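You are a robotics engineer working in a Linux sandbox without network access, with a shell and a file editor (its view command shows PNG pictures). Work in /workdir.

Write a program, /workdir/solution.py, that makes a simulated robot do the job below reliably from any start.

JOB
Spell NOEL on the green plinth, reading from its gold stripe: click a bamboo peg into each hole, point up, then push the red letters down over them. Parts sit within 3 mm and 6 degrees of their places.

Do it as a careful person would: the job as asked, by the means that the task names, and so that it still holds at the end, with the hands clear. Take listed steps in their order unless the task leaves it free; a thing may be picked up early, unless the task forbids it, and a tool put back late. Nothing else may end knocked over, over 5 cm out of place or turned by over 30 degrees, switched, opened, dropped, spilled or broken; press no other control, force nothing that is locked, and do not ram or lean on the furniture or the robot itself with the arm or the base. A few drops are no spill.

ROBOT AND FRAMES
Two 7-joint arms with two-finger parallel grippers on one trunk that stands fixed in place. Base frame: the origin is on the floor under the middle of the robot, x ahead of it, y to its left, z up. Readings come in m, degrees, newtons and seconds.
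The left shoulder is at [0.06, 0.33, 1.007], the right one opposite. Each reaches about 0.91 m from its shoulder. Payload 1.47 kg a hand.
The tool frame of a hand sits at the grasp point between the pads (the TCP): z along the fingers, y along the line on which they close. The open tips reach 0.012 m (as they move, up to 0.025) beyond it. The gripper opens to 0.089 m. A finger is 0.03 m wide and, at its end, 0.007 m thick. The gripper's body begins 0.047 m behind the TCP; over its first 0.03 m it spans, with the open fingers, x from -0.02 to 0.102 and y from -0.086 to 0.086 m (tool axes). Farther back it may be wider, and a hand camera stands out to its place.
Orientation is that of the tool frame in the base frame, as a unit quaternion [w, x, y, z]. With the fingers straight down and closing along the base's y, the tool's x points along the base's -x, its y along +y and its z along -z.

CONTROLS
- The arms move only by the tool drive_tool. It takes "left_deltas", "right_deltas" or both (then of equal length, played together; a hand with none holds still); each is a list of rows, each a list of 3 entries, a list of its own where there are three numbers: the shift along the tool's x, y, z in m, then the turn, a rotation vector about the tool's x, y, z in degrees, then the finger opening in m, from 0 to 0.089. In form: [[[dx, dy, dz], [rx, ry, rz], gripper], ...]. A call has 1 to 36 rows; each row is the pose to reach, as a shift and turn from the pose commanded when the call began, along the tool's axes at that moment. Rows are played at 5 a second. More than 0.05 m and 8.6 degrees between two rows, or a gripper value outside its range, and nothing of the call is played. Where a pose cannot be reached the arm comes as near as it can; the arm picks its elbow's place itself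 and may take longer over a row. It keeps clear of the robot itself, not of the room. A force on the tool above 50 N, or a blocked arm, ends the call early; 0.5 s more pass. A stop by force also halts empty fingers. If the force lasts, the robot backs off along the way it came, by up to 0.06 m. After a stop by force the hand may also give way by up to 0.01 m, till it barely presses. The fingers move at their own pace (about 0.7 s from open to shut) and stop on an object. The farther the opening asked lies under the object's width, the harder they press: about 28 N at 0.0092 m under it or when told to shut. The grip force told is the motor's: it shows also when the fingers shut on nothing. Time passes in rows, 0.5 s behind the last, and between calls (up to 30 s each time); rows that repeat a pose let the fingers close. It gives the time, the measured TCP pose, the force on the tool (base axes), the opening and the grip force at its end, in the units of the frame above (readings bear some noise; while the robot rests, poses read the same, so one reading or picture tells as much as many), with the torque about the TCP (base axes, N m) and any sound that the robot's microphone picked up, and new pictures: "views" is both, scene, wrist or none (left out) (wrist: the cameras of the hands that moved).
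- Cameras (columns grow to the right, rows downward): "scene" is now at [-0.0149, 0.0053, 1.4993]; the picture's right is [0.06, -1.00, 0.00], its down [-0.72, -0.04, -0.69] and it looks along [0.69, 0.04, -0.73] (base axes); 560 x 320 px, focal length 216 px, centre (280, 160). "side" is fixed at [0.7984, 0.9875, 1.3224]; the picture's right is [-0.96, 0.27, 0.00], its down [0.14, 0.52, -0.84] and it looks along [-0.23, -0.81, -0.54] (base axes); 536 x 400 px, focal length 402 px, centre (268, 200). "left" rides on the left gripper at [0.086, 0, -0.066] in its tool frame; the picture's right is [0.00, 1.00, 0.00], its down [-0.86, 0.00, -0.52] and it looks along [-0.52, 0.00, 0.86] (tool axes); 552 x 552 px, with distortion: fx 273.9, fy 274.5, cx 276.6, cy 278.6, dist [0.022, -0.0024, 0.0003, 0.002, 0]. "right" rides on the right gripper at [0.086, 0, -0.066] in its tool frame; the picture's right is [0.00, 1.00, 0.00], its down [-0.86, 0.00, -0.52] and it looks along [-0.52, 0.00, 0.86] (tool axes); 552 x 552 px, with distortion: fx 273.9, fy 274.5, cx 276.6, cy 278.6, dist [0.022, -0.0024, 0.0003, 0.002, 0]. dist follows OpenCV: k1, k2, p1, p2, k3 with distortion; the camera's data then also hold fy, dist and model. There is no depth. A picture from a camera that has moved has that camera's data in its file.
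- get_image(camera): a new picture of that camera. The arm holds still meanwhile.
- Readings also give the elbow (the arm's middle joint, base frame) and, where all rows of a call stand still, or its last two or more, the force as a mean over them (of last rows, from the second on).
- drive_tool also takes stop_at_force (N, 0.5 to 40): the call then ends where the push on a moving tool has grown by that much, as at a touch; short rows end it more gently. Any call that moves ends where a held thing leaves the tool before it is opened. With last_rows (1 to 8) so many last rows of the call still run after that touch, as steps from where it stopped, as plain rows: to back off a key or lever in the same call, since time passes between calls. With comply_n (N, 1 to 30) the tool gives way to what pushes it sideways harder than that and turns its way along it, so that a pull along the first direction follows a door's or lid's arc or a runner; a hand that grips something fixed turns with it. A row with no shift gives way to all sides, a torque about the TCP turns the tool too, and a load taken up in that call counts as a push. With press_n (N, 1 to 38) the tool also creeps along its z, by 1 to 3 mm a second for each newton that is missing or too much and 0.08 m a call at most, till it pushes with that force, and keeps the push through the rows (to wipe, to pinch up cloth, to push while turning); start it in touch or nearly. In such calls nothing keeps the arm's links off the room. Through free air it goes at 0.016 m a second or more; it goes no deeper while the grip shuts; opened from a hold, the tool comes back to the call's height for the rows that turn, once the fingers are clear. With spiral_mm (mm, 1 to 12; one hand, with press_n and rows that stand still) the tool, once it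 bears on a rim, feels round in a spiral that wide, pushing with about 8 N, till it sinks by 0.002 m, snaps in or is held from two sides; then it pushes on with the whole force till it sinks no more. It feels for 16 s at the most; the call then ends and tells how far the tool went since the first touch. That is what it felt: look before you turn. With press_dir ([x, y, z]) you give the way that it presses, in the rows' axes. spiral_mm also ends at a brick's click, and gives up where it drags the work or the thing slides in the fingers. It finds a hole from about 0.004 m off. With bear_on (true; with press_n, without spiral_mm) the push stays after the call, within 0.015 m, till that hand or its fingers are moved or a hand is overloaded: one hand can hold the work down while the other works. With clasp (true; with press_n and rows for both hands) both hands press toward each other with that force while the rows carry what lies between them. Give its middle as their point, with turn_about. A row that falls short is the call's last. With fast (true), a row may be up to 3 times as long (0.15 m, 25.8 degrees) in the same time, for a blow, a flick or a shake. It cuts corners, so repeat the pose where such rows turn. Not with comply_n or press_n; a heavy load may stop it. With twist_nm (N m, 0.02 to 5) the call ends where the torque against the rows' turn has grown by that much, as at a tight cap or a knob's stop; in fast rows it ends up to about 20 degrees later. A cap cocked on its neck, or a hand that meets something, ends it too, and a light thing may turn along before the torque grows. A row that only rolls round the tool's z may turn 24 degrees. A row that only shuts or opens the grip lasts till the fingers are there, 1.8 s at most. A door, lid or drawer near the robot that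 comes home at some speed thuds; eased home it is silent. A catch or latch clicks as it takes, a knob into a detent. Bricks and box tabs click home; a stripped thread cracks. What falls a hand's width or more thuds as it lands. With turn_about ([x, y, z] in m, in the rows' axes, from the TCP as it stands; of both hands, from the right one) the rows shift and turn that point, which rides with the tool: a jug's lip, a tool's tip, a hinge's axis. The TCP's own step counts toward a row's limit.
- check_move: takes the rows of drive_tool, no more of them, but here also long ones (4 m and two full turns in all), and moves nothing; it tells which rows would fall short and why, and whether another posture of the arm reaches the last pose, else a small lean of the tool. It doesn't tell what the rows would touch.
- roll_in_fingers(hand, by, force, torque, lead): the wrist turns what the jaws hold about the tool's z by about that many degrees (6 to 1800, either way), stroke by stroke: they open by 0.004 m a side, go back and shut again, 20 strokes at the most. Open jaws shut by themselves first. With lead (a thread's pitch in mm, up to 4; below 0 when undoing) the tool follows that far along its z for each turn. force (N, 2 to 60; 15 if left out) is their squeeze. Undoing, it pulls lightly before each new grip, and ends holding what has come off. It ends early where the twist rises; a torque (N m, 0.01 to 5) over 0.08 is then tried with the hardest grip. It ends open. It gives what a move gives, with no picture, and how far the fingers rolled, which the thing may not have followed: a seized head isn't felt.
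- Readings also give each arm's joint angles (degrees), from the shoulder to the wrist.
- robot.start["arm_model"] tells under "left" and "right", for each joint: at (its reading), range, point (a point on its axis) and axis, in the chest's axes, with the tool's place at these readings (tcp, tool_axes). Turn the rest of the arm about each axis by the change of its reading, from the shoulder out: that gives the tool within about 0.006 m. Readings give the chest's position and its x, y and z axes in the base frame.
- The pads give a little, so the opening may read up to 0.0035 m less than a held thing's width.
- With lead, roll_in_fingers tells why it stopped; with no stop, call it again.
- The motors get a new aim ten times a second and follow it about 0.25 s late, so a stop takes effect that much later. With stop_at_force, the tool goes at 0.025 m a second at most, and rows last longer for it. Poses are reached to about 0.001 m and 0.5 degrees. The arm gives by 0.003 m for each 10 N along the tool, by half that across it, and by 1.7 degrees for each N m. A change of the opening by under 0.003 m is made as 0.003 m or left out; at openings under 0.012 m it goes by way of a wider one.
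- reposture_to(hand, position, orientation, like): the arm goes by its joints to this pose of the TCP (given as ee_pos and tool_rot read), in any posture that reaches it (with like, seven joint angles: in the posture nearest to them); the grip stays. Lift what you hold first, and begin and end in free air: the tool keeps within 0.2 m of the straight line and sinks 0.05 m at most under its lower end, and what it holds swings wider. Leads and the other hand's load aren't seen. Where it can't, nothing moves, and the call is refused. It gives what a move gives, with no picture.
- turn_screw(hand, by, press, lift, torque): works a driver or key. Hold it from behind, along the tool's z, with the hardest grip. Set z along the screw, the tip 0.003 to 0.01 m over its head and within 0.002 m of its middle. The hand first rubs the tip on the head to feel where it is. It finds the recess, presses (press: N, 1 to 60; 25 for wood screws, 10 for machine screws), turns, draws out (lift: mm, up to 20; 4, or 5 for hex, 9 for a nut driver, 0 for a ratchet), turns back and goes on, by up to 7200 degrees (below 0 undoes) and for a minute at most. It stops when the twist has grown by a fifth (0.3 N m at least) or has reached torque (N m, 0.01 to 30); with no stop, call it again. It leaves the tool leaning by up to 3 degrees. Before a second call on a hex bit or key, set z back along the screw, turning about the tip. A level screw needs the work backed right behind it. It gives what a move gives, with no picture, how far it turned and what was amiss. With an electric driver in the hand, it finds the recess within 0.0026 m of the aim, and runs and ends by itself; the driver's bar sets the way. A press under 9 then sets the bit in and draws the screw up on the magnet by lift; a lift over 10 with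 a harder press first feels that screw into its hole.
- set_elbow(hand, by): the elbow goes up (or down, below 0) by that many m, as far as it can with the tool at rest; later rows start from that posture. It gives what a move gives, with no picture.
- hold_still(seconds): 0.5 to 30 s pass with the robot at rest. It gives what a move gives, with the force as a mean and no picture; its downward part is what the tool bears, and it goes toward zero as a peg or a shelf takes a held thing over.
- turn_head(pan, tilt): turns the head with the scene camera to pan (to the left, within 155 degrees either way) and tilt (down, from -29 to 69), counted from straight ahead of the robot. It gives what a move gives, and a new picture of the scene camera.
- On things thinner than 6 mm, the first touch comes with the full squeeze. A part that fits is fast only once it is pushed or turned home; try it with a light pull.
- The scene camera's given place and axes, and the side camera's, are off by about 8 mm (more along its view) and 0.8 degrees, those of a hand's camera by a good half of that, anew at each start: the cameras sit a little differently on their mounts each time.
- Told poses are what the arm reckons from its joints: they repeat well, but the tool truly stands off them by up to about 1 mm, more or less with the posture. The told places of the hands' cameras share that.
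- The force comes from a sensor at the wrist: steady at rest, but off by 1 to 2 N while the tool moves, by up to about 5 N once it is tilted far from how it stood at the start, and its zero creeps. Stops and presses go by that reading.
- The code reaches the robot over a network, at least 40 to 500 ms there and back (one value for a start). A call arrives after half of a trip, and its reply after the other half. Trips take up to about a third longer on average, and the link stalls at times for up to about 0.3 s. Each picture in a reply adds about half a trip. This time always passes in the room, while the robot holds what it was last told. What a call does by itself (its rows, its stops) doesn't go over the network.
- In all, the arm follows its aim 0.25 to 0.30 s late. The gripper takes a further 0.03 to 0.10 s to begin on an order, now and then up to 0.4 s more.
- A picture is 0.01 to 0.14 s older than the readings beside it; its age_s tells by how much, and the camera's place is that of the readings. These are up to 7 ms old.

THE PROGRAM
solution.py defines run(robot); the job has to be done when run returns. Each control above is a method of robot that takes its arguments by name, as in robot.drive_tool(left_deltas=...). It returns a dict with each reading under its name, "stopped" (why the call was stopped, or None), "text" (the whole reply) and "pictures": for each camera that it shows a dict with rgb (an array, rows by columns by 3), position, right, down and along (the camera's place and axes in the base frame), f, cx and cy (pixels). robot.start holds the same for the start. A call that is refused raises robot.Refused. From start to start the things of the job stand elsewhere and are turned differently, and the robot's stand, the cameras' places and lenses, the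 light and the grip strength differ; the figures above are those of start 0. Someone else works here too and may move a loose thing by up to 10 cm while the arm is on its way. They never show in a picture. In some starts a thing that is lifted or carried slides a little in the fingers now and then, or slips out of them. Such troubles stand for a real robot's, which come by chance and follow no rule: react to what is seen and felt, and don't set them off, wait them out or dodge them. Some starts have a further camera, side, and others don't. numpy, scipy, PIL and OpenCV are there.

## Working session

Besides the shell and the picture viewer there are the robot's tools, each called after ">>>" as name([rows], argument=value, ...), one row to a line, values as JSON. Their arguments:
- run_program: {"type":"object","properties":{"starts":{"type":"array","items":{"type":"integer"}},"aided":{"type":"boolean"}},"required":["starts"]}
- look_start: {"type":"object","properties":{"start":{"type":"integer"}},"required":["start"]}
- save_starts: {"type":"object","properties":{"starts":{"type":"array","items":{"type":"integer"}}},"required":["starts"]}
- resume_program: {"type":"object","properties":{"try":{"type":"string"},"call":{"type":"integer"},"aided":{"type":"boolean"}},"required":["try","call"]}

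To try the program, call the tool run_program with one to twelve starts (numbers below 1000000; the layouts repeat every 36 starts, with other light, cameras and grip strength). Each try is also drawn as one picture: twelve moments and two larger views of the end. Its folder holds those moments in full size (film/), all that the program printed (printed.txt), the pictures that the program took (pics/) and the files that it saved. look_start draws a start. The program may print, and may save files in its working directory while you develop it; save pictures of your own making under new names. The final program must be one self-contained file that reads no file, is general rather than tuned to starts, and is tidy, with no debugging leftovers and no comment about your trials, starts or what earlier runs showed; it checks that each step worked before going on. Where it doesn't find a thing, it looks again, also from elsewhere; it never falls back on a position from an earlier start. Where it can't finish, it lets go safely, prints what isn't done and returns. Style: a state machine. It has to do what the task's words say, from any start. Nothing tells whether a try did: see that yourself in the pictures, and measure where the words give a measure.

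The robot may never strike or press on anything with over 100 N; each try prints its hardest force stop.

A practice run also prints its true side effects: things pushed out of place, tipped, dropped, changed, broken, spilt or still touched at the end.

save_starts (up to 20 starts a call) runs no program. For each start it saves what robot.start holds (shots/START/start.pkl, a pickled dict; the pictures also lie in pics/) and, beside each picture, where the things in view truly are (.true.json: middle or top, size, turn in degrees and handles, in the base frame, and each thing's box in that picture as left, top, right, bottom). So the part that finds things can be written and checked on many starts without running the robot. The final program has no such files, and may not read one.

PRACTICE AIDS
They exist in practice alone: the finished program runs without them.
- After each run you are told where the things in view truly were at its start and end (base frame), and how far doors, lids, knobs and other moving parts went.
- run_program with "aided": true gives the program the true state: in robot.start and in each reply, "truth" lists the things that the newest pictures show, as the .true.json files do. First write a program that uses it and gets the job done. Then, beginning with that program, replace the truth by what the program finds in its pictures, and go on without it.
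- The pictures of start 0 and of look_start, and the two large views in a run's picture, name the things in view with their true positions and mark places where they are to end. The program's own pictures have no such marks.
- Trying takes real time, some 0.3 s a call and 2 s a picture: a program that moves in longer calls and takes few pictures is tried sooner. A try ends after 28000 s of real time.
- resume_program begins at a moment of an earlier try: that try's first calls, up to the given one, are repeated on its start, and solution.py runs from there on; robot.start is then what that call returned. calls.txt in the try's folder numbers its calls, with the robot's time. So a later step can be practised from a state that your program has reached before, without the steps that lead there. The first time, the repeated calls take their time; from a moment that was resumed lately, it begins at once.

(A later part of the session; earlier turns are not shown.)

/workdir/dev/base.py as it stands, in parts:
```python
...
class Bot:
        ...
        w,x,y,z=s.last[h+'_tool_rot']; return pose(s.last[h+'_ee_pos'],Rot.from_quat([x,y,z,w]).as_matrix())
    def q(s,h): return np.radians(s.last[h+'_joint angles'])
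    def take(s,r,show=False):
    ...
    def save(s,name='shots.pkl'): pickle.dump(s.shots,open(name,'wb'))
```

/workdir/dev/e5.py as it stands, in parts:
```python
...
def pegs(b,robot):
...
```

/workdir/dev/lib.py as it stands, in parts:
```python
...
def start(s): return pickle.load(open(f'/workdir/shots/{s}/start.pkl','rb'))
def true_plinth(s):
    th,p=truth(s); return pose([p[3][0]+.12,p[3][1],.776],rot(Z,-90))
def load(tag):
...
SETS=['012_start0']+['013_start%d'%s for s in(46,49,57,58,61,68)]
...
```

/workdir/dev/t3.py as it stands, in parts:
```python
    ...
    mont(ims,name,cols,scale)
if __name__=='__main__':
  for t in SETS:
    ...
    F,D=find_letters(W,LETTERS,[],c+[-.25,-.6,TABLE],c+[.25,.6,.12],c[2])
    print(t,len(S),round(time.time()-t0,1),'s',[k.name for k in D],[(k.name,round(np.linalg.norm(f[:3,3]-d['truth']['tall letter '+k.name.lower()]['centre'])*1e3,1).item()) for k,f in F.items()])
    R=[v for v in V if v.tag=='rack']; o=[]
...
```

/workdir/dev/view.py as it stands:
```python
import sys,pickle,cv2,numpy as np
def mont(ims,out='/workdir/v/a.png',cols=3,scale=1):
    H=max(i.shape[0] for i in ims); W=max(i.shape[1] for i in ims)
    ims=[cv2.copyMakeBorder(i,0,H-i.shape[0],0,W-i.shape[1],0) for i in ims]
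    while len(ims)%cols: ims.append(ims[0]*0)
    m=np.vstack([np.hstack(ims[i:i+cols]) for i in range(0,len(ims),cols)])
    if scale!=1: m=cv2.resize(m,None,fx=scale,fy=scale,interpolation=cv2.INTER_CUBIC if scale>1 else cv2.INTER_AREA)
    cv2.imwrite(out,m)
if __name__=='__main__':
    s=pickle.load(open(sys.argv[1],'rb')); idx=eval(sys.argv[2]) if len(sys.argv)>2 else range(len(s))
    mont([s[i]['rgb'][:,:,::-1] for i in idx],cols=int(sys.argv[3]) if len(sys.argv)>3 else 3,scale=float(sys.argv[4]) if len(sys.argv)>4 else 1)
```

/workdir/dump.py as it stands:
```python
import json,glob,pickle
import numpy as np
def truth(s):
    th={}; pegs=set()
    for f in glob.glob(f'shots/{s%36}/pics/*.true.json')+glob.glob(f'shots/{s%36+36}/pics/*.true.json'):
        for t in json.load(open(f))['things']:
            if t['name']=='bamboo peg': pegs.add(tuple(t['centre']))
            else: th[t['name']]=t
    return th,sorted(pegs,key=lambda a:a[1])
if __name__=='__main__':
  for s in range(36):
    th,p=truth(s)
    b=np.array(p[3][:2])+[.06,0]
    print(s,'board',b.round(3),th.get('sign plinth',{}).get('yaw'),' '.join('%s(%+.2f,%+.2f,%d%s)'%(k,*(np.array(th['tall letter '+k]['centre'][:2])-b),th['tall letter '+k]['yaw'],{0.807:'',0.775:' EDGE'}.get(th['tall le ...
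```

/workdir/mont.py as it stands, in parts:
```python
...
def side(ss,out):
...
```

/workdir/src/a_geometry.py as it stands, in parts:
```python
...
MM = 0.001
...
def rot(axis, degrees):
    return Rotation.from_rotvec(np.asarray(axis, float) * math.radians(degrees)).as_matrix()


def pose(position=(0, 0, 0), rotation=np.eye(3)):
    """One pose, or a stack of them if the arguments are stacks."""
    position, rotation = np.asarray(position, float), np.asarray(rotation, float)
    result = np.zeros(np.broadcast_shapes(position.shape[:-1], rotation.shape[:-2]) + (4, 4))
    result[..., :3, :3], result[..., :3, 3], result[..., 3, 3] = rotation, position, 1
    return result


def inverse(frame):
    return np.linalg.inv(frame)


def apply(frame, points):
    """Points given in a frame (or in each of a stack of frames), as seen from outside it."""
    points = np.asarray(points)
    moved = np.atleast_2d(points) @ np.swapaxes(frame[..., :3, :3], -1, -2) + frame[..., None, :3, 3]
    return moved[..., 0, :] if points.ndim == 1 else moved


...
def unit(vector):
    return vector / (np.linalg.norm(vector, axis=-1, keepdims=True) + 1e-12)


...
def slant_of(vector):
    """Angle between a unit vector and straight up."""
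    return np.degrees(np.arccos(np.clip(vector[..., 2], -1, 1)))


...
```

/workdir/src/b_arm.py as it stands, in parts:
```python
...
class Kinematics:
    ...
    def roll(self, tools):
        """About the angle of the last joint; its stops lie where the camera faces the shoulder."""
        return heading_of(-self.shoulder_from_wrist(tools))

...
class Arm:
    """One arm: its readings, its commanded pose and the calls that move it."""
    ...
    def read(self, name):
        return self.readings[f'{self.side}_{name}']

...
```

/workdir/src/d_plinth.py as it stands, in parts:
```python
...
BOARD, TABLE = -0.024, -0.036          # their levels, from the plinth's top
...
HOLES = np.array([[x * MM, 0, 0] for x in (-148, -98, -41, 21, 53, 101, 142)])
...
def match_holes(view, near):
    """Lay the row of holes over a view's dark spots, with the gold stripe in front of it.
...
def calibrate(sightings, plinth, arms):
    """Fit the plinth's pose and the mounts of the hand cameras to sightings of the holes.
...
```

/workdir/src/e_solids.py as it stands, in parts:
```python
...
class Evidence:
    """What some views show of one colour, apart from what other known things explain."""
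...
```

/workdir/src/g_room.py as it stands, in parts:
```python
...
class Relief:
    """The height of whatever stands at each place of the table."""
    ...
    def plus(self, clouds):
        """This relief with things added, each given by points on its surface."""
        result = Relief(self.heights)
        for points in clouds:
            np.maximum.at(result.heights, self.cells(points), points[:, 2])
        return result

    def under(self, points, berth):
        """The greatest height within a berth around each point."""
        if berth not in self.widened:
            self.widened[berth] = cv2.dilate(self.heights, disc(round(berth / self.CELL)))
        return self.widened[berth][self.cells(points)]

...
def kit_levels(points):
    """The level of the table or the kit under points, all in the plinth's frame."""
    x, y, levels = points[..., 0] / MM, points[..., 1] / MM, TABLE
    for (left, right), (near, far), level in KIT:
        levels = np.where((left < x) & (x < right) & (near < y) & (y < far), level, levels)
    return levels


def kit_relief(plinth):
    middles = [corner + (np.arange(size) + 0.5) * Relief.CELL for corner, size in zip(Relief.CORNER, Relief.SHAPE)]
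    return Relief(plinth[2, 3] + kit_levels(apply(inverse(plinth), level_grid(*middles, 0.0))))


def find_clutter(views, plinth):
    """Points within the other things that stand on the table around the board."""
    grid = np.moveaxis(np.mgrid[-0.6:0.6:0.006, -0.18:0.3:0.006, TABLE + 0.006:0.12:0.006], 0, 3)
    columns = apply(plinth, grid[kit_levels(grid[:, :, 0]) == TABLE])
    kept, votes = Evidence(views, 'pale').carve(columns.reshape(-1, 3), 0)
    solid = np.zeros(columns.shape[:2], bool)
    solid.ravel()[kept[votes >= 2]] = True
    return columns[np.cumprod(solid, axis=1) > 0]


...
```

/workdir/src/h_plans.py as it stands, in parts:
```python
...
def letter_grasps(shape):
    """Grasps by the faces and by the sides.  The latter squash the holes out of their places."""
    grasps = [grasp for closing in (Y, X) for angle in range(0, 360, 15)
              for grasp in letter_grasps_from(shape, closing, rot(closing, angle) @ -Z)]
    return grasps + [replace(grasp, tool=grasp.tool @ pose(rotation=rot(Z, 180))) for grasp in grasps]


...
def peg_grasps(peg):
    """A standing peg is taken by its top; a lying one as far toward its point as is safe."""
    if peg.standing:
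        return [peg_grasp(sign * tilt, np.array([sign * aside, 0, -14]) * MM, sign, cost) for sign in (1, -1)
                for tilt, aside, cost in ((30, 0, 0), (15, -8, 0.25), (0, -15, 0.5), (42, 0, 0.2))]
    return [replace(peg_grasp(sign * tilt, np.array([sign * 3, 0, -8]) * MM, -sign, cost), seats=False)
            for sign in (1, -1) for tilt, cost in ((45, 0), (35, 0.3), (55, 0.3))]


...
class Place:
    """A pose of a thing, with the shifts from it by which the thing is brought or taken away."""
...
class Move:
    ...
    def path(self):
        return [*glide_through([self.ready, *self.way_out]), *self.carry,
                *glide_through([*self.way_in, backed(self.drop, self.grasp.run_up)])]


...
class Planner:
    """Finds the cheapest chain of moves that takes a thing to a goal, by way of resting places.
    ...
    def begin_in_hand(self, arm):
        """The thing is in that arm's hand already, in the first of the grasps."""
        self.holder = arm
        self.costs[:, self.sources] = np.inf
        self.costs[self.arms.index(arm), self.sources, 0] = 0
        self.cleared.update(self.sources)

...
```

View /workdir/v/a.png

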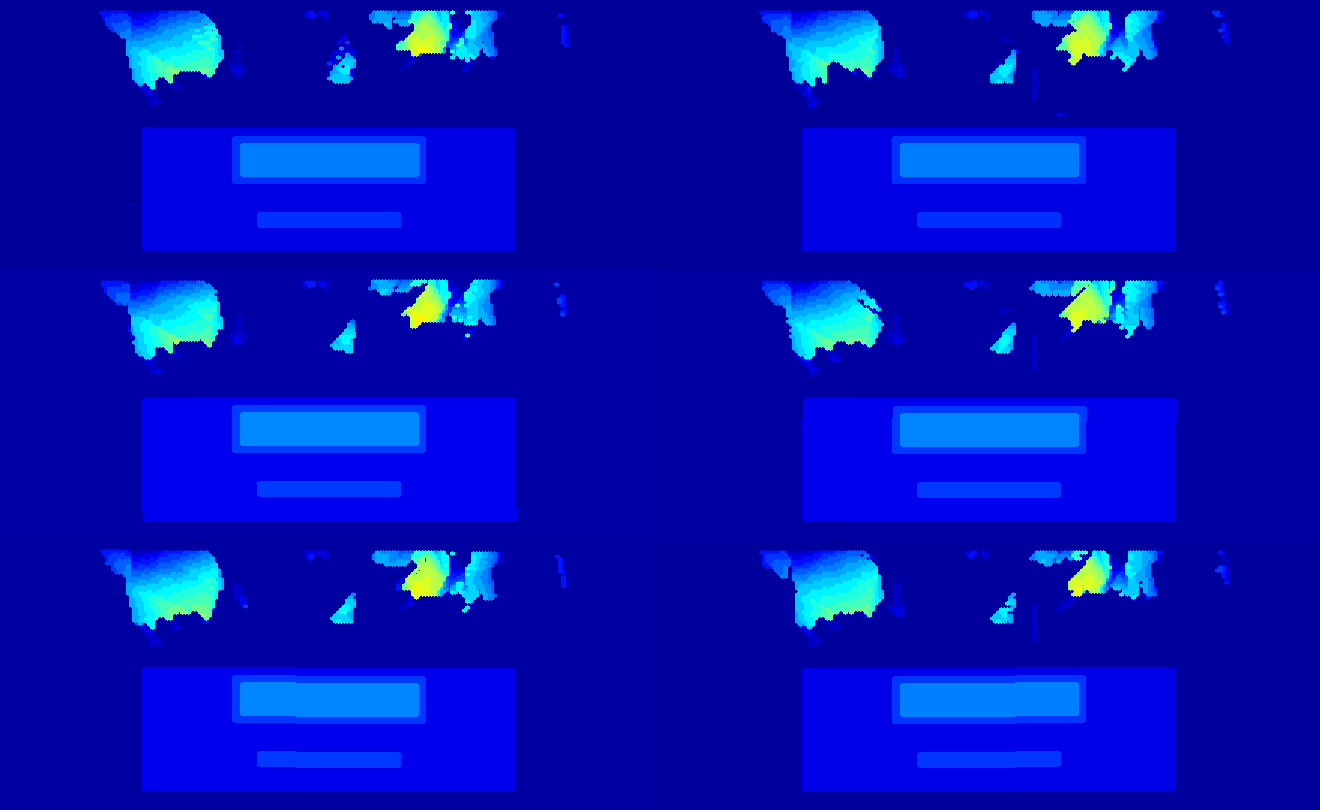

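```bash
cd /workdir; python - <<'E'
p='/workdir/src/g_room.py'; s=open(p).read()
s=s.replace('''    return columns[np.cumprod(solid, axis=1) > 0]
''','''    return columns[solid & (solid.cumsum(1) > 0.6 * np.arange(solid.shape[1]))]
''')
open(p,'w').write(s)
p='/workdir/src/h_plans.py'; s=open(p).read()
s=s.replace("((45, 0), (35, 0.3), (55, 0.3))","((30, 0), (37, 0.3), (45, 0.8), (55, 1.6))")
open(p,'w').write(s)
E
cat > src/i_scene.py <<'E'
# ---------------------------------------------------------------------------- what is known of the table

class Scene:
    """Where the plinth, the letters and the pegs are, and where they can be put."""

    def __init__(self, arms):
        self.arms, self.plinth = arms, None
        self.letters, self.seated, self.pegs = {}, set(), []
        self.lost = dict.fromkeys(LETTERS)      # letters to look for, and where they were last
        self.kit = self.clutter = Relief(0.0)
        self.blamed = []                        # arms and tool poses at which something went wrong

    @property
    def top(self):
        return self.plinth[2, 3]

    def set_plinth(self, plinth):
        self.plinth, self.kit = plinth, kit_relief(plinth)

    def local(self, points):
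        return apply(inverse(self.plinth), points)

    def seats(self, shape):
        """The poses in which a letter reads right; the O does either way round."""
        return [self.plinth @ shape.seat @ turn for turn in shape.look_alikes if turn[2, 2] > 0]

    def things(self, kind, without=None):
        pairs = self.letters.items() if kind is Shape else [(peg, peg.frame) for peg in self.pegs]
        return [pair for pair in pairs if pair[0] is not without]

    def frame_of(self, thing):
        return thing.frame if isinstance(thing, Peg) else self.letters[thing]

    def put(self, thing, frame):
        if isinstance(thing, Peg):
            thing.frame = frame
        else:
            self.letters[thing] = frame
            self.lost.pop(thing, None)

    def lose(self, thing):
        if isinstance(thing, Peg):
            self.pegs.remove(thing)
        else:
            self.lost[thing] = self.letters.pop(thing)[:3, 3]
            self.seated.discard(thing)

    def obstacles(self, without=None):
        """The kit with the things on it; a letter that is lost might stand anywhere."""
        ground = Relief(self.top + BOARD + LETTER_SIZE[2] + 0.005) if self.lost else self.kit
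        return ground.plus([apply(frame, thing.surface) for kind in (Shape, Peg)
                            for thing, frame in self.things(kind, without)])

    def relief(self):
        return Relief(np.maximum(self.obstacles().heights, self.clutter.heights))

    def evidence(self, views, thing):
        return Evidence(views, 'bamboo' if isinstance(thing, Peg) else 'red', self.things(type(thing), thing))

    @property
    def open_holes(self):
        return [hole for hole in range(len(HOLES)) if all(peg.hole != hole for peg in self.pegs)]

    def resting_places(self, shape, rests, ends_only=False):
        """Free places on the board for a letter, in each of some ways of resting."""
        spots = [(side * x, y) for side in (1, -1) for x in (235, 280, 325) for y in (-125, -80, -35, 10)]
        spots += [] if ends_only else [(x, -76) for x in range(-180, 181, 60)]
        obstacles, places = self.obstacles(shape), []
        for rest, yaw in itertools.product(rests, range(0, 360, 30)):
            height = np.abs(rest[2]) @ LETTER_SIZE / 2
            frames = pose([[x * MM, y * MM, BOARD + height] for x, y in spots], rot(Z, yaw) @ rest)
            for frame in frames:
                points = apply(frame, shape.sparse)
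                if (kit_levels(points * [1.015, 1.04, 1]) == BOARD).all():
                    points = apply(self.plinth, points)
                    if obstacles.under(points, 0.012).max() < self.top + BOARD + MM:
                        crowded = obstacles.under(points, 0.04).max() > self.top + 0.005
                        places.append(Place(self.plinth @ frame, [0.025 * Z], 0.2 * crowded))
        return places

    def way_to_seat(self, shape):
        """Ways from a seat with their costs; between seated neighbours a letter comes from the front."""
        above, front = 0.032 * Z, -0.062 * self.plinth[:3, 1]
        number = LETTERS.index(shape)
        if self.seated & set(LETTERS[max(number - 1, 0):number] + LETTERS[number + 1:number + 2]):
            return [([above, above + front], 0.0), ([above], 0.8)]
        return [([above], 0.0)]

    def letter_sources(self, shape):
        """A standing letter may be taken with a little lean: it tips into the grip."""
        frame = self.letters[shape]
        x, y, z = self.local(frame[:3, 3])
        if abs(x) < 0.2 and abs(y) < 0.04 and z > 0.045:
            ways = [([raised for raised in way], cost) for way, cost in self.way_to_seat(shape)]
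        else:
            ways = [([0.025 * Z], 0.0)]
        leans = (0, 5, -5, 10, -10) if abs(frame[2, 2]) > 0.98 else (0,)
        pivot = pose(Z * 0.02 * np.sign(frame[2, 2]))
        return [Place(frame @ pivot @ pose(rotation=rot(X, lean)) @ inverse(pivot), way, cost + abs(lean) / 8,
                      exacting=lean != 0) for lean in leans for way, cost in ways]

    def letter_goals(self, shape):
        """Where the arm is too short for the upright letter, its top leans toward the reader."""
        return [Place(self.plinth @ pose(rotation=rot(X, lean)) @ inverse(self.plinth) @ seat, way,
                      cost + 1.5 * (lean / 5) ** 1.5, exacting=True, home=True)
                for seat in self.seats(shape) for lean in (0, 5, 10) for way, cost in self.way_to_seat(shape)]

    def plan(self, thing, grasps, sources, stages, goals, held):
        """The cost and the first move of a plan; `held` is the arm and the grasp that have the thing already."""
        if held:
            arm, grasp = held
            grasps, sources = [grasp, *grasps], [Place(arm.commanded @ inverse(grasp.tool), [])]
        planner = Planner(self.arms, thing, grasps, sources, stages, goals,
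                          self.obstacles(thing), self.clutter, self.blamed)
        if held:
            planner.begin_in_hand(arm)
        return planner.plan()

    def plan_letter(self, shape, held=None):
        """To the letter's seat: at once if that is easy, else maybe by way of the board."""
        task = shape, letter_grasps(shape), self.letter_sources(shape)
        direct = self.plan(*task, [], self.letter_goals(shape), held)
        if direct[0] < 2 * Planner.REGRASP:
            return direct
        upward = self.letters[shape][2, :3]
        rests = [np.eye(3), *(rest for rest in RESTS[2:] if rest[2] @ upward > 0.5 or upward[2] < -0.5)]
        return min(direct, self.plan(*task, self.resting_places(shape, rests), self.letter_goals(shape), held),
                   key=lambda plan: plan[0])

    def plan_aside(self, shape, held=None):
        """To an end of the board, upright if that can be."""
        nearest = max(RESTS, key=lambda rest: rest[2] @ self.letters[shape][2, :3])
        goals = self.resting_places(shape, [np.eye(3)], ends_only=True)
        if nearest is not RESTS[0]:
            goals += [replace(place, cost=place.cost + 2) for place in self.resting_places(shape, [nearest], True)]
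        return self.plan(shape, letter_grasps(shape), self.letter_sources(shape), [], goals, held)

    def plan_peg(self, peg, holes, held=None):
        """Into one of the holes; a grasp that reaches too far down the peg sets it in part of the way."""
        turns = [pose(rotation=rot(Z, heading)) for heading in range(0, 360, 15)]
        if peg.standing:
            sources = [Place(peg.frame @ turn, [0.022 * Z]) for turn in turns]
        else:
            level = unit(np.cross(Z, peg.frame[:3, 2]))
            turn = np.c_[np.cross(level, peg.frame[:3, 2]), level, peg.frame[:3, 2]]
            sources = [Place(pose(peg.frame[:3, 3], turn @ rot(Z, angle)), [0.03 * Z]) for angle in (0, 180)]
        goals = [Place(self.plinth @ pose(HOLES[hole] + Z * (PEG_LENGTH - depth)) @ turn, [(depth + 0.012) * Z],
                       cost, exacting=cost == 0, home=cost == 0, hole=hole)
                 for hole in holes for turn in turns
                 for depth, cost in ((HOLE_DEPTH, 0), (0.012, 3), (0.009, 3.5), (0.006, 4.5))
                 if cost == 0 or peg.hole is None]
        return self.plan(peg, peg_grasps(peg), sources, [], goals, held)
E
cat > dev/t8.py <<'E'
from lib import *
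def make(s):
    rd=dict(start(s)); arms=[Arm(None,rd,h) for h in('left','right')]; sc=Scene(arms); sc.set_plinth(true_plinth(s)); th,_=truth(s)
    sc.clutter=Relief(0).plus([apply(sc.plinth,CL)])
    for k in LETTERS:
        t=th['tall letter '+k.name.lower()]; z=t['centre'][2]
        rest=np.eye(3) if z>.8 else (rot(Y,90*FL) if z>.77 else rot(X,90*FL))
        sc.put(k,pose(t['centre'],rot(Z,t['yaw'])@rest))
    sc.pegs=[Peg(sc.plinth@pose(h+Z*.026),.026) for h in RACK_HOLES]
    return sc
if not os.path.exists('dev/cl.npy'):
    d,V=load(SETS[1]); P=d['plinth']; S=[(v,*m[:2]) for v in V if v.tag in('cal','side') and (m:=match_holes(v,P))]; P,res=calibrate(S,P,list({v.carrier for v in V}))
    np.save('dev/cl.npy',apply(inverse(P),find_clutter([v for v in V if v.tag in('cal','side','park')],P)))
CL=np.load('dev/cl.npy'); FL=1
def desc(m): 
    f=lambda T:'%d/%d'%(slant_of(-T[:3,2]),m.arm.model.roll(T))
    return f"{m.arm.side[0]}{'' if m.grasp.seats else 'W'}:{f(m.pick)}>{f(m.drop)}"
def do(sc,m):
    m.arm.commanded=m.path[-1]; m.arm.readings[m.arm.side+'_joint angles']=np.degrees(m.trail[-1]).tolist()
if __name__=='__main__':
  FL=int(sys.argv[2]) if len(sys.argv)>2 else 1
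  for s in eval(sys.argv[1]):
    sc=make(s); out=[]; t0=time.time()
    if FL==1:
      for i,p in enumerate(sc.pegs):
        c,m=sc.plan_peg(p,[i])
        if m: p.frame,p.hole,p.showing=m.target.frame,i,.02; do(sc,m); out.append(f"{c:.1f}{desc(m) if i in(0,6) or c>2.5 else m.arm.side[0]}")
        else: out.append('FAIL')
      print(s,'pegs %.1fs'%(time.time()-t0),*out)
    for i,p in enumerate(sc.pegs): p.frame,p.showing=sc.plinth@pose(HOLES[i]+Z*.02),.02
    out=[]; t0=time.time()
    for n in range(12):
        todo=[k for k in LETTERS if k not in sc.seated]
        if not todo: break
        pl=[(*sc.plan_letter(k),k) for k in todo]; c,m,k=min(pl,key=lambda p:p[0])
        if not m: out.append('FAIL '+''.join(k.name for k in todo)); break
        do(sc,m); out.append(f"{k.name}{c:.1f}{desc(m)}"+(f"^{slant_of(m.target.frame[:3,2]):.0f}" if m.target.home else str((sc.local(m.target.frame[:3,3])*1e3).round().astype(int).tolist())))
        if m.target.home: sc.seated.add(k); sc.put(k,sc.seats(k)[0])
        else: sc.put(k,m.target.frame)
    print(s,'   %.1fs'%(time.time()-t0),*out,flush=True)
E
cd dev; export OMP_NUM_THREADS=1; (python t8.py "[2,21,10]" > /tmp/a.txt 2>&1 & python t8.py "[0,13,30]" >/tmp/b.txt 2>&1; wait); cat /tmp/a.txt /tmp/b.txt
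```

```text
2 pegs 0.3s 0.7l:15/-130>15/-140 0.6l 0.6l 0.6l 0.7l 0.6l 0.6l:15/-45>15/-51
2    2.7s E0.8r:0/-147>0/-117^0 O0.9l:0/-98>0/-58^0 N1.5r:15/-52>15/55^0 L2.3r:30/114>29/-98^0
21 pegs 0.4s 1.1l:29/-121>29/-127 0.7l 0.7l 0.9l 1.6l 2.2r 1.1r:15/-23>15/-18
21    5.0s O4.5l:30/79>30/-83^5 N6.4rW:0/-12>0/48[235, -125, 31] N4.1l:30/15>30/-87^5 E9.1r:15/74>15/87[280, -125, 31] E6.5r:29/74>31/-100^10 L8.2l:0/-78>0/-115[-235, -125, 31] L6.0r:45/-153>45/-91^5
10 pegs 0.3s 0.9l:15/-134>15/-140 0.6l 0.6l 0.6l 0.7l 0.6l 0.6l:15/-61>15/-64
10    4.4s E0.8l:0/-81>0/112^0 L1.0l:0/79>0/117^0 O5.5lW:30/22>59/73[-235, 10, 31] O1.0l:0/-3>0/-73^0 N8.6rW:15/-23>15/-92[235, -80, -9] N4.9rW:30/-73>59/-105[235, -80, 31] N1.2l:0/-109>0/97^0
0 pegs 0.3s 0.8l:15/-137>15/-142 0.6l 0.6l 0.6l 0.8l 0.8l FAIL
0    11.7s N1.7l:15/-139>15/92^0 O1.9l:15/-4>15/-80^0 E7.4r:0/-14>0/73[280, -80, 11] E4.6l:74/-99>15/105^5 L10.1lW:14/90>15/116[-280, -80, -9] L7.3lW:44/89>45/86[235, -125, 31] L2.9r:45/82>45/-99^0
13 pegs 0.4s 0.8l:15/-148>15/-137 0.9l 0.6l 0.6l 0.7l 0.6l 0.6l:15/84>15/82
13    2.4s O0.8l:0/112>0/102^0 L1.2l:0/146>0/113^0 E3.5l:74/97>15/104^0 N5.4rW:29/-107>59/-82[280, -80, 31] N1.2l:0/40>0/92^0
30 pegs 0.3s 0.8l:15/149>15/146 0.6l 0.6l 0.6l 0.6l 0.6l 0.7l:15/141>15/139
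30    2.0s O2.0l:15/32>15/-84^0 L2.1l:30/-5>30/-79^0 N2.6l:15/0>15/95^0 E4.1r:0/-131>0/-112[280, -125, 31] E2.0l:15/123>15/102^0
```

```bash
cd /workdir/dev; export OMP_NUM_THREADS=1; (python t8.py "range(36)" > /tmp/a.txt 2>&1 & python t8.py "[0,5,10,12,13,22,25,26,32,35]" -1 >/tmp/b.txt 2>&1; wait); grep -v pegs /tmp/a.txt; grep pegs /tmp/a.txt | grep -E "FAIL| [2-9]\.[0-9][lr]"; echo; cat /tmp/b.txt
```

```text
0    11.7s N1.7l:15/-139>15/92^0 O1.9l:15/-4>15/-80^0 E7.4r:0/-14>0/73[280, -80, 11] E4.6l:74/-99>15/105^5 L10.1lW:14/90>15/116[-280, -80, -9] L7.3lW:44/89>45/86[235, -125, 31] L2.9r:45/82>45/-99^0
1    4.2s O2.0l:29/-3>29/-80^0 E2.5r:29/136>29/-106^0 N4.2rW:0/-81>0/-102[235, -125, 31] N2.1l:30/54>30/-84^0 L5.3lW:0/-125>0/-54[-235, -125, 31] L3.0r:45/150>45/-93^0
2    1.5s E0.8r:0/-147>0/-117^0 O0.9l:0/-98>0/-58^0 N1.5r:15/-52>15/55^0 L2.3r:30/114>29/-98^0
3    1.1s E0.9r:0/125>0/61^0 O1.1l:0/-56>0/-64^0 L1.5l:15/-97>15/-58^0 N1.7r:29/80>29/59^0
4    1.8s E0.8l:0/-124>0/109^0 O0.9l:0/33>0/103^0 N1.1l:0/53>0/92^0 L1.3l:0/-5>0/-64^0
5    6.5s O1.7l:30/114>29/97^0 N4.5rW:0/83>0/-107[235, -125, 31] N2.0l:15/-134>15/94^0 L4.8l:0/126>0/-64[60, -76, 31] L1.9r:29/-109>29/-103^0 E7.8rW:30/-119>59/-89[325, -125, 31] E3.3r:45/119>45/-103^0
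6    1.2s O0.9l:0/-129>0/-73^0 N0.9l:0/-54>0/97^0 L1.2l:0/123>0/-62^0 E1.4r:15/125>15/-121^0
7    1.1s O0.9l:0/-118>0/-77^0 N0.9l:0/-75>0/92^0 E1.2l:15/49>15/111^0 L1.4l:0/143>0/113^0
8    1.3s N0.9l:0/-97>0/-87^0 E1.3l:15/-16>15/111^0 O2.0l:0/70>0/100^0 L1.3l:0/57>0/-66^0
9    1.8s O1.3l:15/-13>15/-73^0 N1.2l:15/-5>15/-78^0 E1.6r:15/-20>15/67^0 L4.0lW:15/-100>15/-17[235, -125, 31] L1.2r:15/18>15/72^0
10    4.4s E0.8l:0/-81>0/112^0 L1.0l:0/79>0/117^0 O5.5lW:30/22>59/73[-235, 10, 31] O1.0l:0/-3>0/-73^0 N8.6rW:15/-23>15/-92[235, -80, -9] N4.9rW:30/-73>59/-105[235, -80, 31] N1.2l:0/-109>0/97^0
11    5.5s O0.6l:0/119>0/106^0 E1.7r:29/124>29/-110^0 N3.7rW:15/-141>15/148[120, -76, 31] N0.9l:0/123>0/-78^0 L4.0l:0/-41>4/120^5
12    2.1s O1.0l:15/-89>15/-73^0 N1.1l:15/-34>15/-80^0 L3.2l:30/107>30/-66^0 E5.8rW:30/113>59/104[325, -35, 31] E1.4r:15/-3>15/67^0
13    2.4s O0.8l:0/112>0/102^0 L1.2l:0/146>0/113^0 E3.5l:74/97>15/104^0 N5.4rW:29/-107>59/-82[280, -80, 31] N1.2l:0/40>0/92^0
14    1.5s E0.8r:0/-147>0/-117^0 N1.2l:15/20>15/116^0 O1.3l:0/-5>0/-58^0 L2.0l:15/132>15/-52^0
15    2.8s O1.1l:15/114>15/106^0 E1.4r:14/21>15/67^0 L3.1l:30/58>30/-66^0 N3.6rW:0/124>0/46[235, -125, 31] N1.2l:15/18>15/-78^0
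16    1.2s N1.0l:0/-47>0/92^0 O1.0l:0/7>0/99^0 L1.2l:0/108>0/113^0 E1.4l:14/45>15/-76^0
17    1.2s E0.9r:0/140>0/61^0 O1.3l:0/14>0/112^0 L2.0l:15/-121>15/-58^0 N2.4r:30/-105>29/59^0
18    1.3s O0.8l:0/-65>0/-76^0 N0.8l:0/-63>0/92^0 E1.1r:15/145>15/52^0 L1.3l:0/142>0/115^0
19    2.5s O1.5l:29/-83>29/-82^0 N2.7l:30/-88>30/-88^0 E2.8r:45/-96>45/-102^0 L5.8l:15/-84>14/-20[235, -125, 31] L2.5r:29/-88>29/76^0
20    1.3s E1.2r:0/89>0/-121^0 N1.2l:15/-118>15/103^0 O1.1l:0/151>0/114^0 L1.6l:0/-21>0/127^0
21    5.1s O4.5l:30/79>30/-83^5 N6.4rW:0/-12>0/48[235, -125, 31] N4.1l:30/15>30/-87^5 E9.1r:15/74>15/87[280, -125, 31] E6.5r:29/74>31/-100^10 L8.2l:0/-78>0/-115[-235, -125, 31] L6.0r:45/-153>45/-91^5
22    3.0s L1.3l:15/-118>15/-69^0 E1.5l:30/-66>30/-80^0 N3.6l:17/71>15/102^0 O10.7lW:15/-7>15/90[-280, -35, -9] O4.8lW:44/69>45/99[-280, -80, 31] O1.1l:0/-8>0/105^0
23    1.3s O0.8l:0/-83>0/-63^0 E1.1r:0/107>0/-115^0 N1.4l:15/-53>15/-75^0 L2.9l:15/67>15/-55^0
24    3.4s O1.3l:15/-95>15/-82^0 L1.9l:30/-111>30/-75^0 E4.4r:45/139>45/-103^5 N4.7rW:15/-141>15/63[235, -125, 31] N1.9l:15/41>15/-87^0
25    8.1s N1.3l:15/-131>15/93^0 L1.1l:0/81>0/-62^0 O3.7l:74/107>15/-69^0 E6.5rW:14/-102>75/-110[280, -125, 31] E1.1l:0/-73>0/112^0
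26    2.9s N1.1l:15/-149>15/101^0 L2.0l:30/58>30/-67^0 E2.8r:0/139>4/62^5 O5.8lW:30/-4>59/76[-280, -35, 31] O1.3l:15/2>15/-71^0
27    1.2s O0.8l:15/-79>15/-73^0 N1.7l:30/4>30/-84^0 E2.9r:0/-149>4/62^5 L3.9l:15/135>15/-60^5
28    1.3s O0.8l:0/100>0/106^0 L1.5l:0/-10>0/-62^0 N1.5l:15/46>15/101^0 E3.8r:0/-10>4/-126^5
29    1.2s O1.0l:0/-40>0/-78^0 E1.7l:5/-126>0/-73^0 N3.1l:17/-101>15/86^0 L3.1l:9/32>0/112^0
30    2.0s O2.0l:15/32>15/-84^0 L2.1l:30/-5>30/-79^0 N2.6l:15/0>15/95^0 E4.1r:0/-131>0/-112[280, -125, 31] E2.0l:15/123>15/102^0
31    2.7s O0.7l:0/-54>0/-73^0 E1.6r:29/-125>29/-110^0 L3.5l:15/106>15/-63^0 N3.9rW:0/-91>0/-107[235, -80, 31] N1.5l:15/45>15/104^0
32    2.5s N2.1l:4/-48>0/111^0 E2.0r:0/61>0/-113^0 L3.8r:17/-80>15/76^0 O5.3lW:44/99>45/77[-325, -80, 31] O1.4l:15/2>15/-67^0
33    1.3s O0.6l:0/-64>0/-68^0 L1.4l:15/-140>15/-63^0 N1.3l:15/-130>15/97^0 E1.4r:14/-6>15/61^0
34    4.6s O1.7l:29/-74>29/-82^0 N2.2l:0/-69>0/98^0 L5.1lW:15/97>15/-136[235, -125, 31] L2.1r:29/83>29/76^0 E5.7l:15/128>15/86[-235, -80, 31] E2.8l:15/96>15/-71^5
35    12.3s N1.3l:15/-3>15/110^0 E1.3r:0/-16>0/-118^0 L2.2l:15/153>15/-58^0 O7.2lW:0/-103>0/-87[-280, -80, -9] O4.7lW:44/-106>45/-72[-280, -80, 31] O1.1l:0/2>0/115^0
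0 pegs 0.3s 0.8l:15/-137>15/-142 0.6l 0.6l 0.6l 0.8l 0.8l FAIL
11 pegs 0.6s 0.7l:15/-130>15/-136 0.6l 0.7l 0.8l 2.1l 2.0r 0.6r:15/66>15/71
12 pegs 0.4s 2.2l:0/4>0/-1 0.7l 0.6l 0.6l 0.7l 0.7l 0.7r:15/135>15/142
21 pegs 0.4s 1.1l:29/-121>29/-127 0.7l 0.7l 0.9l 1.6l 2.2r 1.1r:15/-23>15/-18
23 pegs 0.4s 2.0l:15/-102>14/-38 0.7l 0.6l 0.6l 0.7l 0.6l 0.7l:29/-39>29/-44
31 pegs 0.5s 0.8l:15/-110>15/-114 FAIL FAIL 0.7l 0.6l 0.6l 0.6l:15/-10>15/-14
33 pegs 0.5s FAIL 1.8l 0.7l 0.6l 0.7l 0.6l 0.6l:15/-72>15/-75
34 pegs 0.6s 0.8l:15/-132>15/-137 0.6l 0.6l 0.9l 2.7l:15/13>15/9 2.2r FAIL

0    3.7s N1.7l:15/-139>15/92^0 O1.9l:15/-4>15/-80^0 E3.8r:29/-22>59/-96^0 L7.6lW:29/-84>59/-86[235, -125, 31] L3.0r:45/138>45/-99^0
5    11.7s O1.7l:30/114>29/97^0 N4.5rW:0/83>0/-107[235, -125, 31] N2.0l:15/-134>15/94^0 L4.8l:0/126>0/-64[60, -76, 31] L1.9r:29/-109>29/-103^0 E10.1rW:0/-115>0/-135[280, -80, -9] E7.2rW:30/-117>59/84[235, -125, 31] E2.8l:15/12>15/-71^5
10    6.6s L1.2l:0/79>0/117^0 E0.9l:0/98>0/-67^0 N7.0rW:30/-27>59/-66[280, -125, 31] N1.3l:0/-103>0/97^0 O8.2lW:0/15>0/84[-280, 10, -9] O4.8lW:44/69>45/99[-280, -80, 31] O1.1l:0/-8>0/-73^0
12    3.1s O1.0l:15/-89>15/-73^0 N1.1l:15/-34>15/-80^0 L3.2l:30/107>30/-66^0 E8.5rW:0/126>0/111[280, -80, -9] E5.4rW:29/119>59/94[280, -125, 31] E1.2r:15/-123>15/-112^0
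13    10.3s O0.9l:0/112>0/102^0 L1.2l:0/146>0/113^0 E5.3r:0/-21>0/-84[280, -80, 11] E2.9r:44/112>45/-112^0 N6.4rW:14/-93>75/-109[325, -125, 31] N1.0l:0/105>0/92^0
22    5.0s L1.4l:15/-118>15/-69^0 E1.5l:30/-66>30/-80^0 N3.6l:17/71>15/102^0 O9.4lW:14/172>75/-96[-280, 10, 31] O0.9l:0/-128>0/-77^0
25    5.4s N1.3l:15/-131>15/93^0 L1.1l:0/81>0/-62^0 O5.4l:0/-119>0/-16[235, -125, 11] O2.4r:44/74>45/67^0 E5.6rW:30/65>59/97[235, -80, 31] E0.8l:0/40>0/-67^0
26    3.5s N1.2l:15/-149>15/101^0 L2.0l:30/58>30/-67^0 E2.8r:0/139>4/62^5 O8.1lW:15/-3>15/98[-280, 10, -9] O5.0lW:44/76>45/106[-280, -80, 31] O1.3l:15/2>15/-71^0
32    12.5s E2.3r:0/-118>0/66^0 N4.0l:9/135>0/-71^0 L3.8r:17/99>15/-103^0 O7.2lW:0/-101>0/-82[-280, -80, -9] O4.9lW:44/-101>45/-70[-280, -80, 31] O1.4l:15/8>15/-67^0
35    2.4s E1.3r:0/-16>0/-118^0 N1.7l:15/-3>15/110^0 L2.2l:15/153>15/-58^0 O5.3lW:30/-88>59/-109[-325, -35, 31] O1.1l:0/-2>0/115^0
```

```bash
cd /workdir; ls runs; grep -h "^#" runs/01[01]*/printed.txt | cut -c1-170 | head -70
```

```text
003_start2
004_start2
005_start2
006_start2
007_start2
008_start2
009_start2
010_start2
011_start2
012_start0
013_start46
013_start49
013_start57
013_start58
013_start61
013_start68
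# snap [-2.8, 1.4, 12.1] [0.5947, 0.0779, 0.8101]
# LETTER o
# grip 0.027 0.0273 1.3
# grip 0.024 0.0246 4.0
# grip 0.02 0.0215 7.4
# grip 0 0.0175 25.4
# height 14 14.3 [0.1, 0.5, -0.3]  
# height 8 8.3 [-0.2, 0.4, -0.1]  
# height 4 5.4 [0.0, 0.6, 2.5]  
# height 0 5.4 [-2.0, 1.9, 8.3]  
# height -4 5.3 [-4.1, 3.3, 14.2]  
# height -8 5.2 [-4.7, 3.6, 18.7]  
# height -12 4.9 [-6.5, 4.0, 23.6]  
# [([0.596, 0.02, 0.831], 90.0, 0)]
# LETTER e
# grip 0.07 0.0698 0.0
# grip 0.067 0.0655 0.4
# grip 0.064 0.0632 1.6
# height 14 14.7 [0.1, 0.1, 1.2]  
# height 8 9.2 [0.5, 0.2, 1.6]  stopped in row 3 (right hand): the held thing left the tool; the commanded pose is now the measured one
# [([0.595, -0.061, 0.831], -90.0, 0)]
# height 14 13.9 [0.4, 0.6, -0.1]  
# height 8 8.6 [0.0, 0.6, 0.1]  
# height 4 3.5 [0.2, 0.2, -0.4]  
# height 0 0.1 [0.2, 0.2, -0.3]  
# height -4 -3.3 [0.2, 0.2, 0.9]  
# height -8 -7.8 [-0.3, 0.1, 1.3]  
# height -12 -10.8 [0.2, 0.3, 2.1]  
# height -16 -14.3 [0.2, 0.3, 3.1]  
# height -20 -17.9 [0.0, 0.2, 4.6]  
# [([0.595, -0.061, 0.831], -90.0, 0)]
# LETTER n
# grip 0.067 0.0671 1.3
# grip 0.06 0.0589 3.3
# grip 0.05 0.0511 7.5
# grip 0 0.0421 24.1
# height 14 14.4 [0.8, -0.1, 0.3]  
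# height 8 7.9 [-0.1, 0.2, -0.3]  
# height 4 4.6 [0.5, 0.0, 0.4]  
# height 0 -0.2 [0.4, -0.3, 0.0]  
# height -4 -0.3 [-0.6, -1.2, 5.0]  
# height -8 -0.4 [-2.4, -3.3, 10.1]  
# height -12 -0.6 [-3.1, -4.4, 14.2]  
# height -16 -0.7 [-3.0, -4.2, 17.9]  
# height -20 -0.9 [-2.6, -4.7, 21.0]  
# [([0.557, 0.109, 0.789], -69.0, 109)]
# LETTER l
# grip 0.021 0.0222 3.0
# grip 0.018 0.0191 3.8
# grip 0 0.0148 21.0
# height 14 22.5 [-0.8, 0.8, 8.7]  
# height 8 21.9 [-0.7, 1.0, 13.8]  
# height 4 21.0 [0.1, 1.1, 17.3]  
# height 0 20.7 [1.1, 1.3, 19.7]  
# height -4 18.9 [2.2, 2.6, 21.6]  
# height -8 13.3 [3.2, 5.2, 21.0]  
# height -12 8.3 [3.2, 6.7, 21.0]  
# height -16 5.4 [3.3, 7.3, 22.4]  
# [([0.675, -0.136, 0.778], -95.0, 106)]
# LETTER o
# grip 0.0207 9.6
# hover [([0.585, 0.021, 0.86], 90.0, 10)] expected [0.5844 0.0213 0.8598]
# height 16 17.2 [0.5, 0.2, 1.7] 0.0207 10.1  
# height 12 12.6 [0.1, 0.2, 1.5] 0.0289 28.5  
# height 8 10.1 [-0.3, 0.7, 3.7] 0.03 28.0  
# height 4 7.8 [-1.3, 0.7, 5.9] 0.03 27.8  
# height 0 6.7 [-2.5, 1.4, 9.3] 0.03 27.6  
# height -4 5.2 [-4.1, 2.3, 13.8] 0.03 28.1  
# down [([0.585, 0.02, 0.836], 90.0, 10)] expected [0.5849 0.0202 0.8354]
# after [([0.594, 0.021, 0.831], 91.0, 0)] expected [0.5842 0.0208 0.9111]
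```

```bash
cd /workdir; grep -l "PEG" runs/*/printed.txt; f=$(grep -l "PEG" runs/*/printed.txt | tail -1); grep -E "PEG|depth|>>" $f | cut -c1-420 | sed -n 14,44p
```

```text
runs/006_start2/printed.txt
   >> [] ['stopped in row 11 (left hand)']
  depth 0.004550635094611066
   >> [] ['stopped in row 6 (left hand)']
  depth 0.011450635094611084
   >> [] ['stopped in row 5 (left hand)']
  depth 0.011450635094611084
   >> [] []
  depth 0.017850635094611045
   >> [] []
PEG 2 30 (0, 0) spiral
   >> [] []
   >> [] ['the left tool went since the first touch', 'heard', 'stopped in row 16 (left hand)']
  depth 0.024250635094611117
   >> [] []
PEG 3 30 (0.002, 0) spiral
   >> [] []
   >> [] ['the left tool went since the first touch', 'heard', 'stopped in row 16 (left hand)']
  depth 0.024350635094611106
   >> [] []
PEG 4 30 (0, 0.003) spiral
   >> [] []
   >> [] ['the left tool went since the first touch']
  depth 0.012150635094611117
   >> [] []
PEG 5 30 (0.001, 0.001) press
   >> [] []
   >> [] []
  depth 0.007950635094611025
   >> [] []
```

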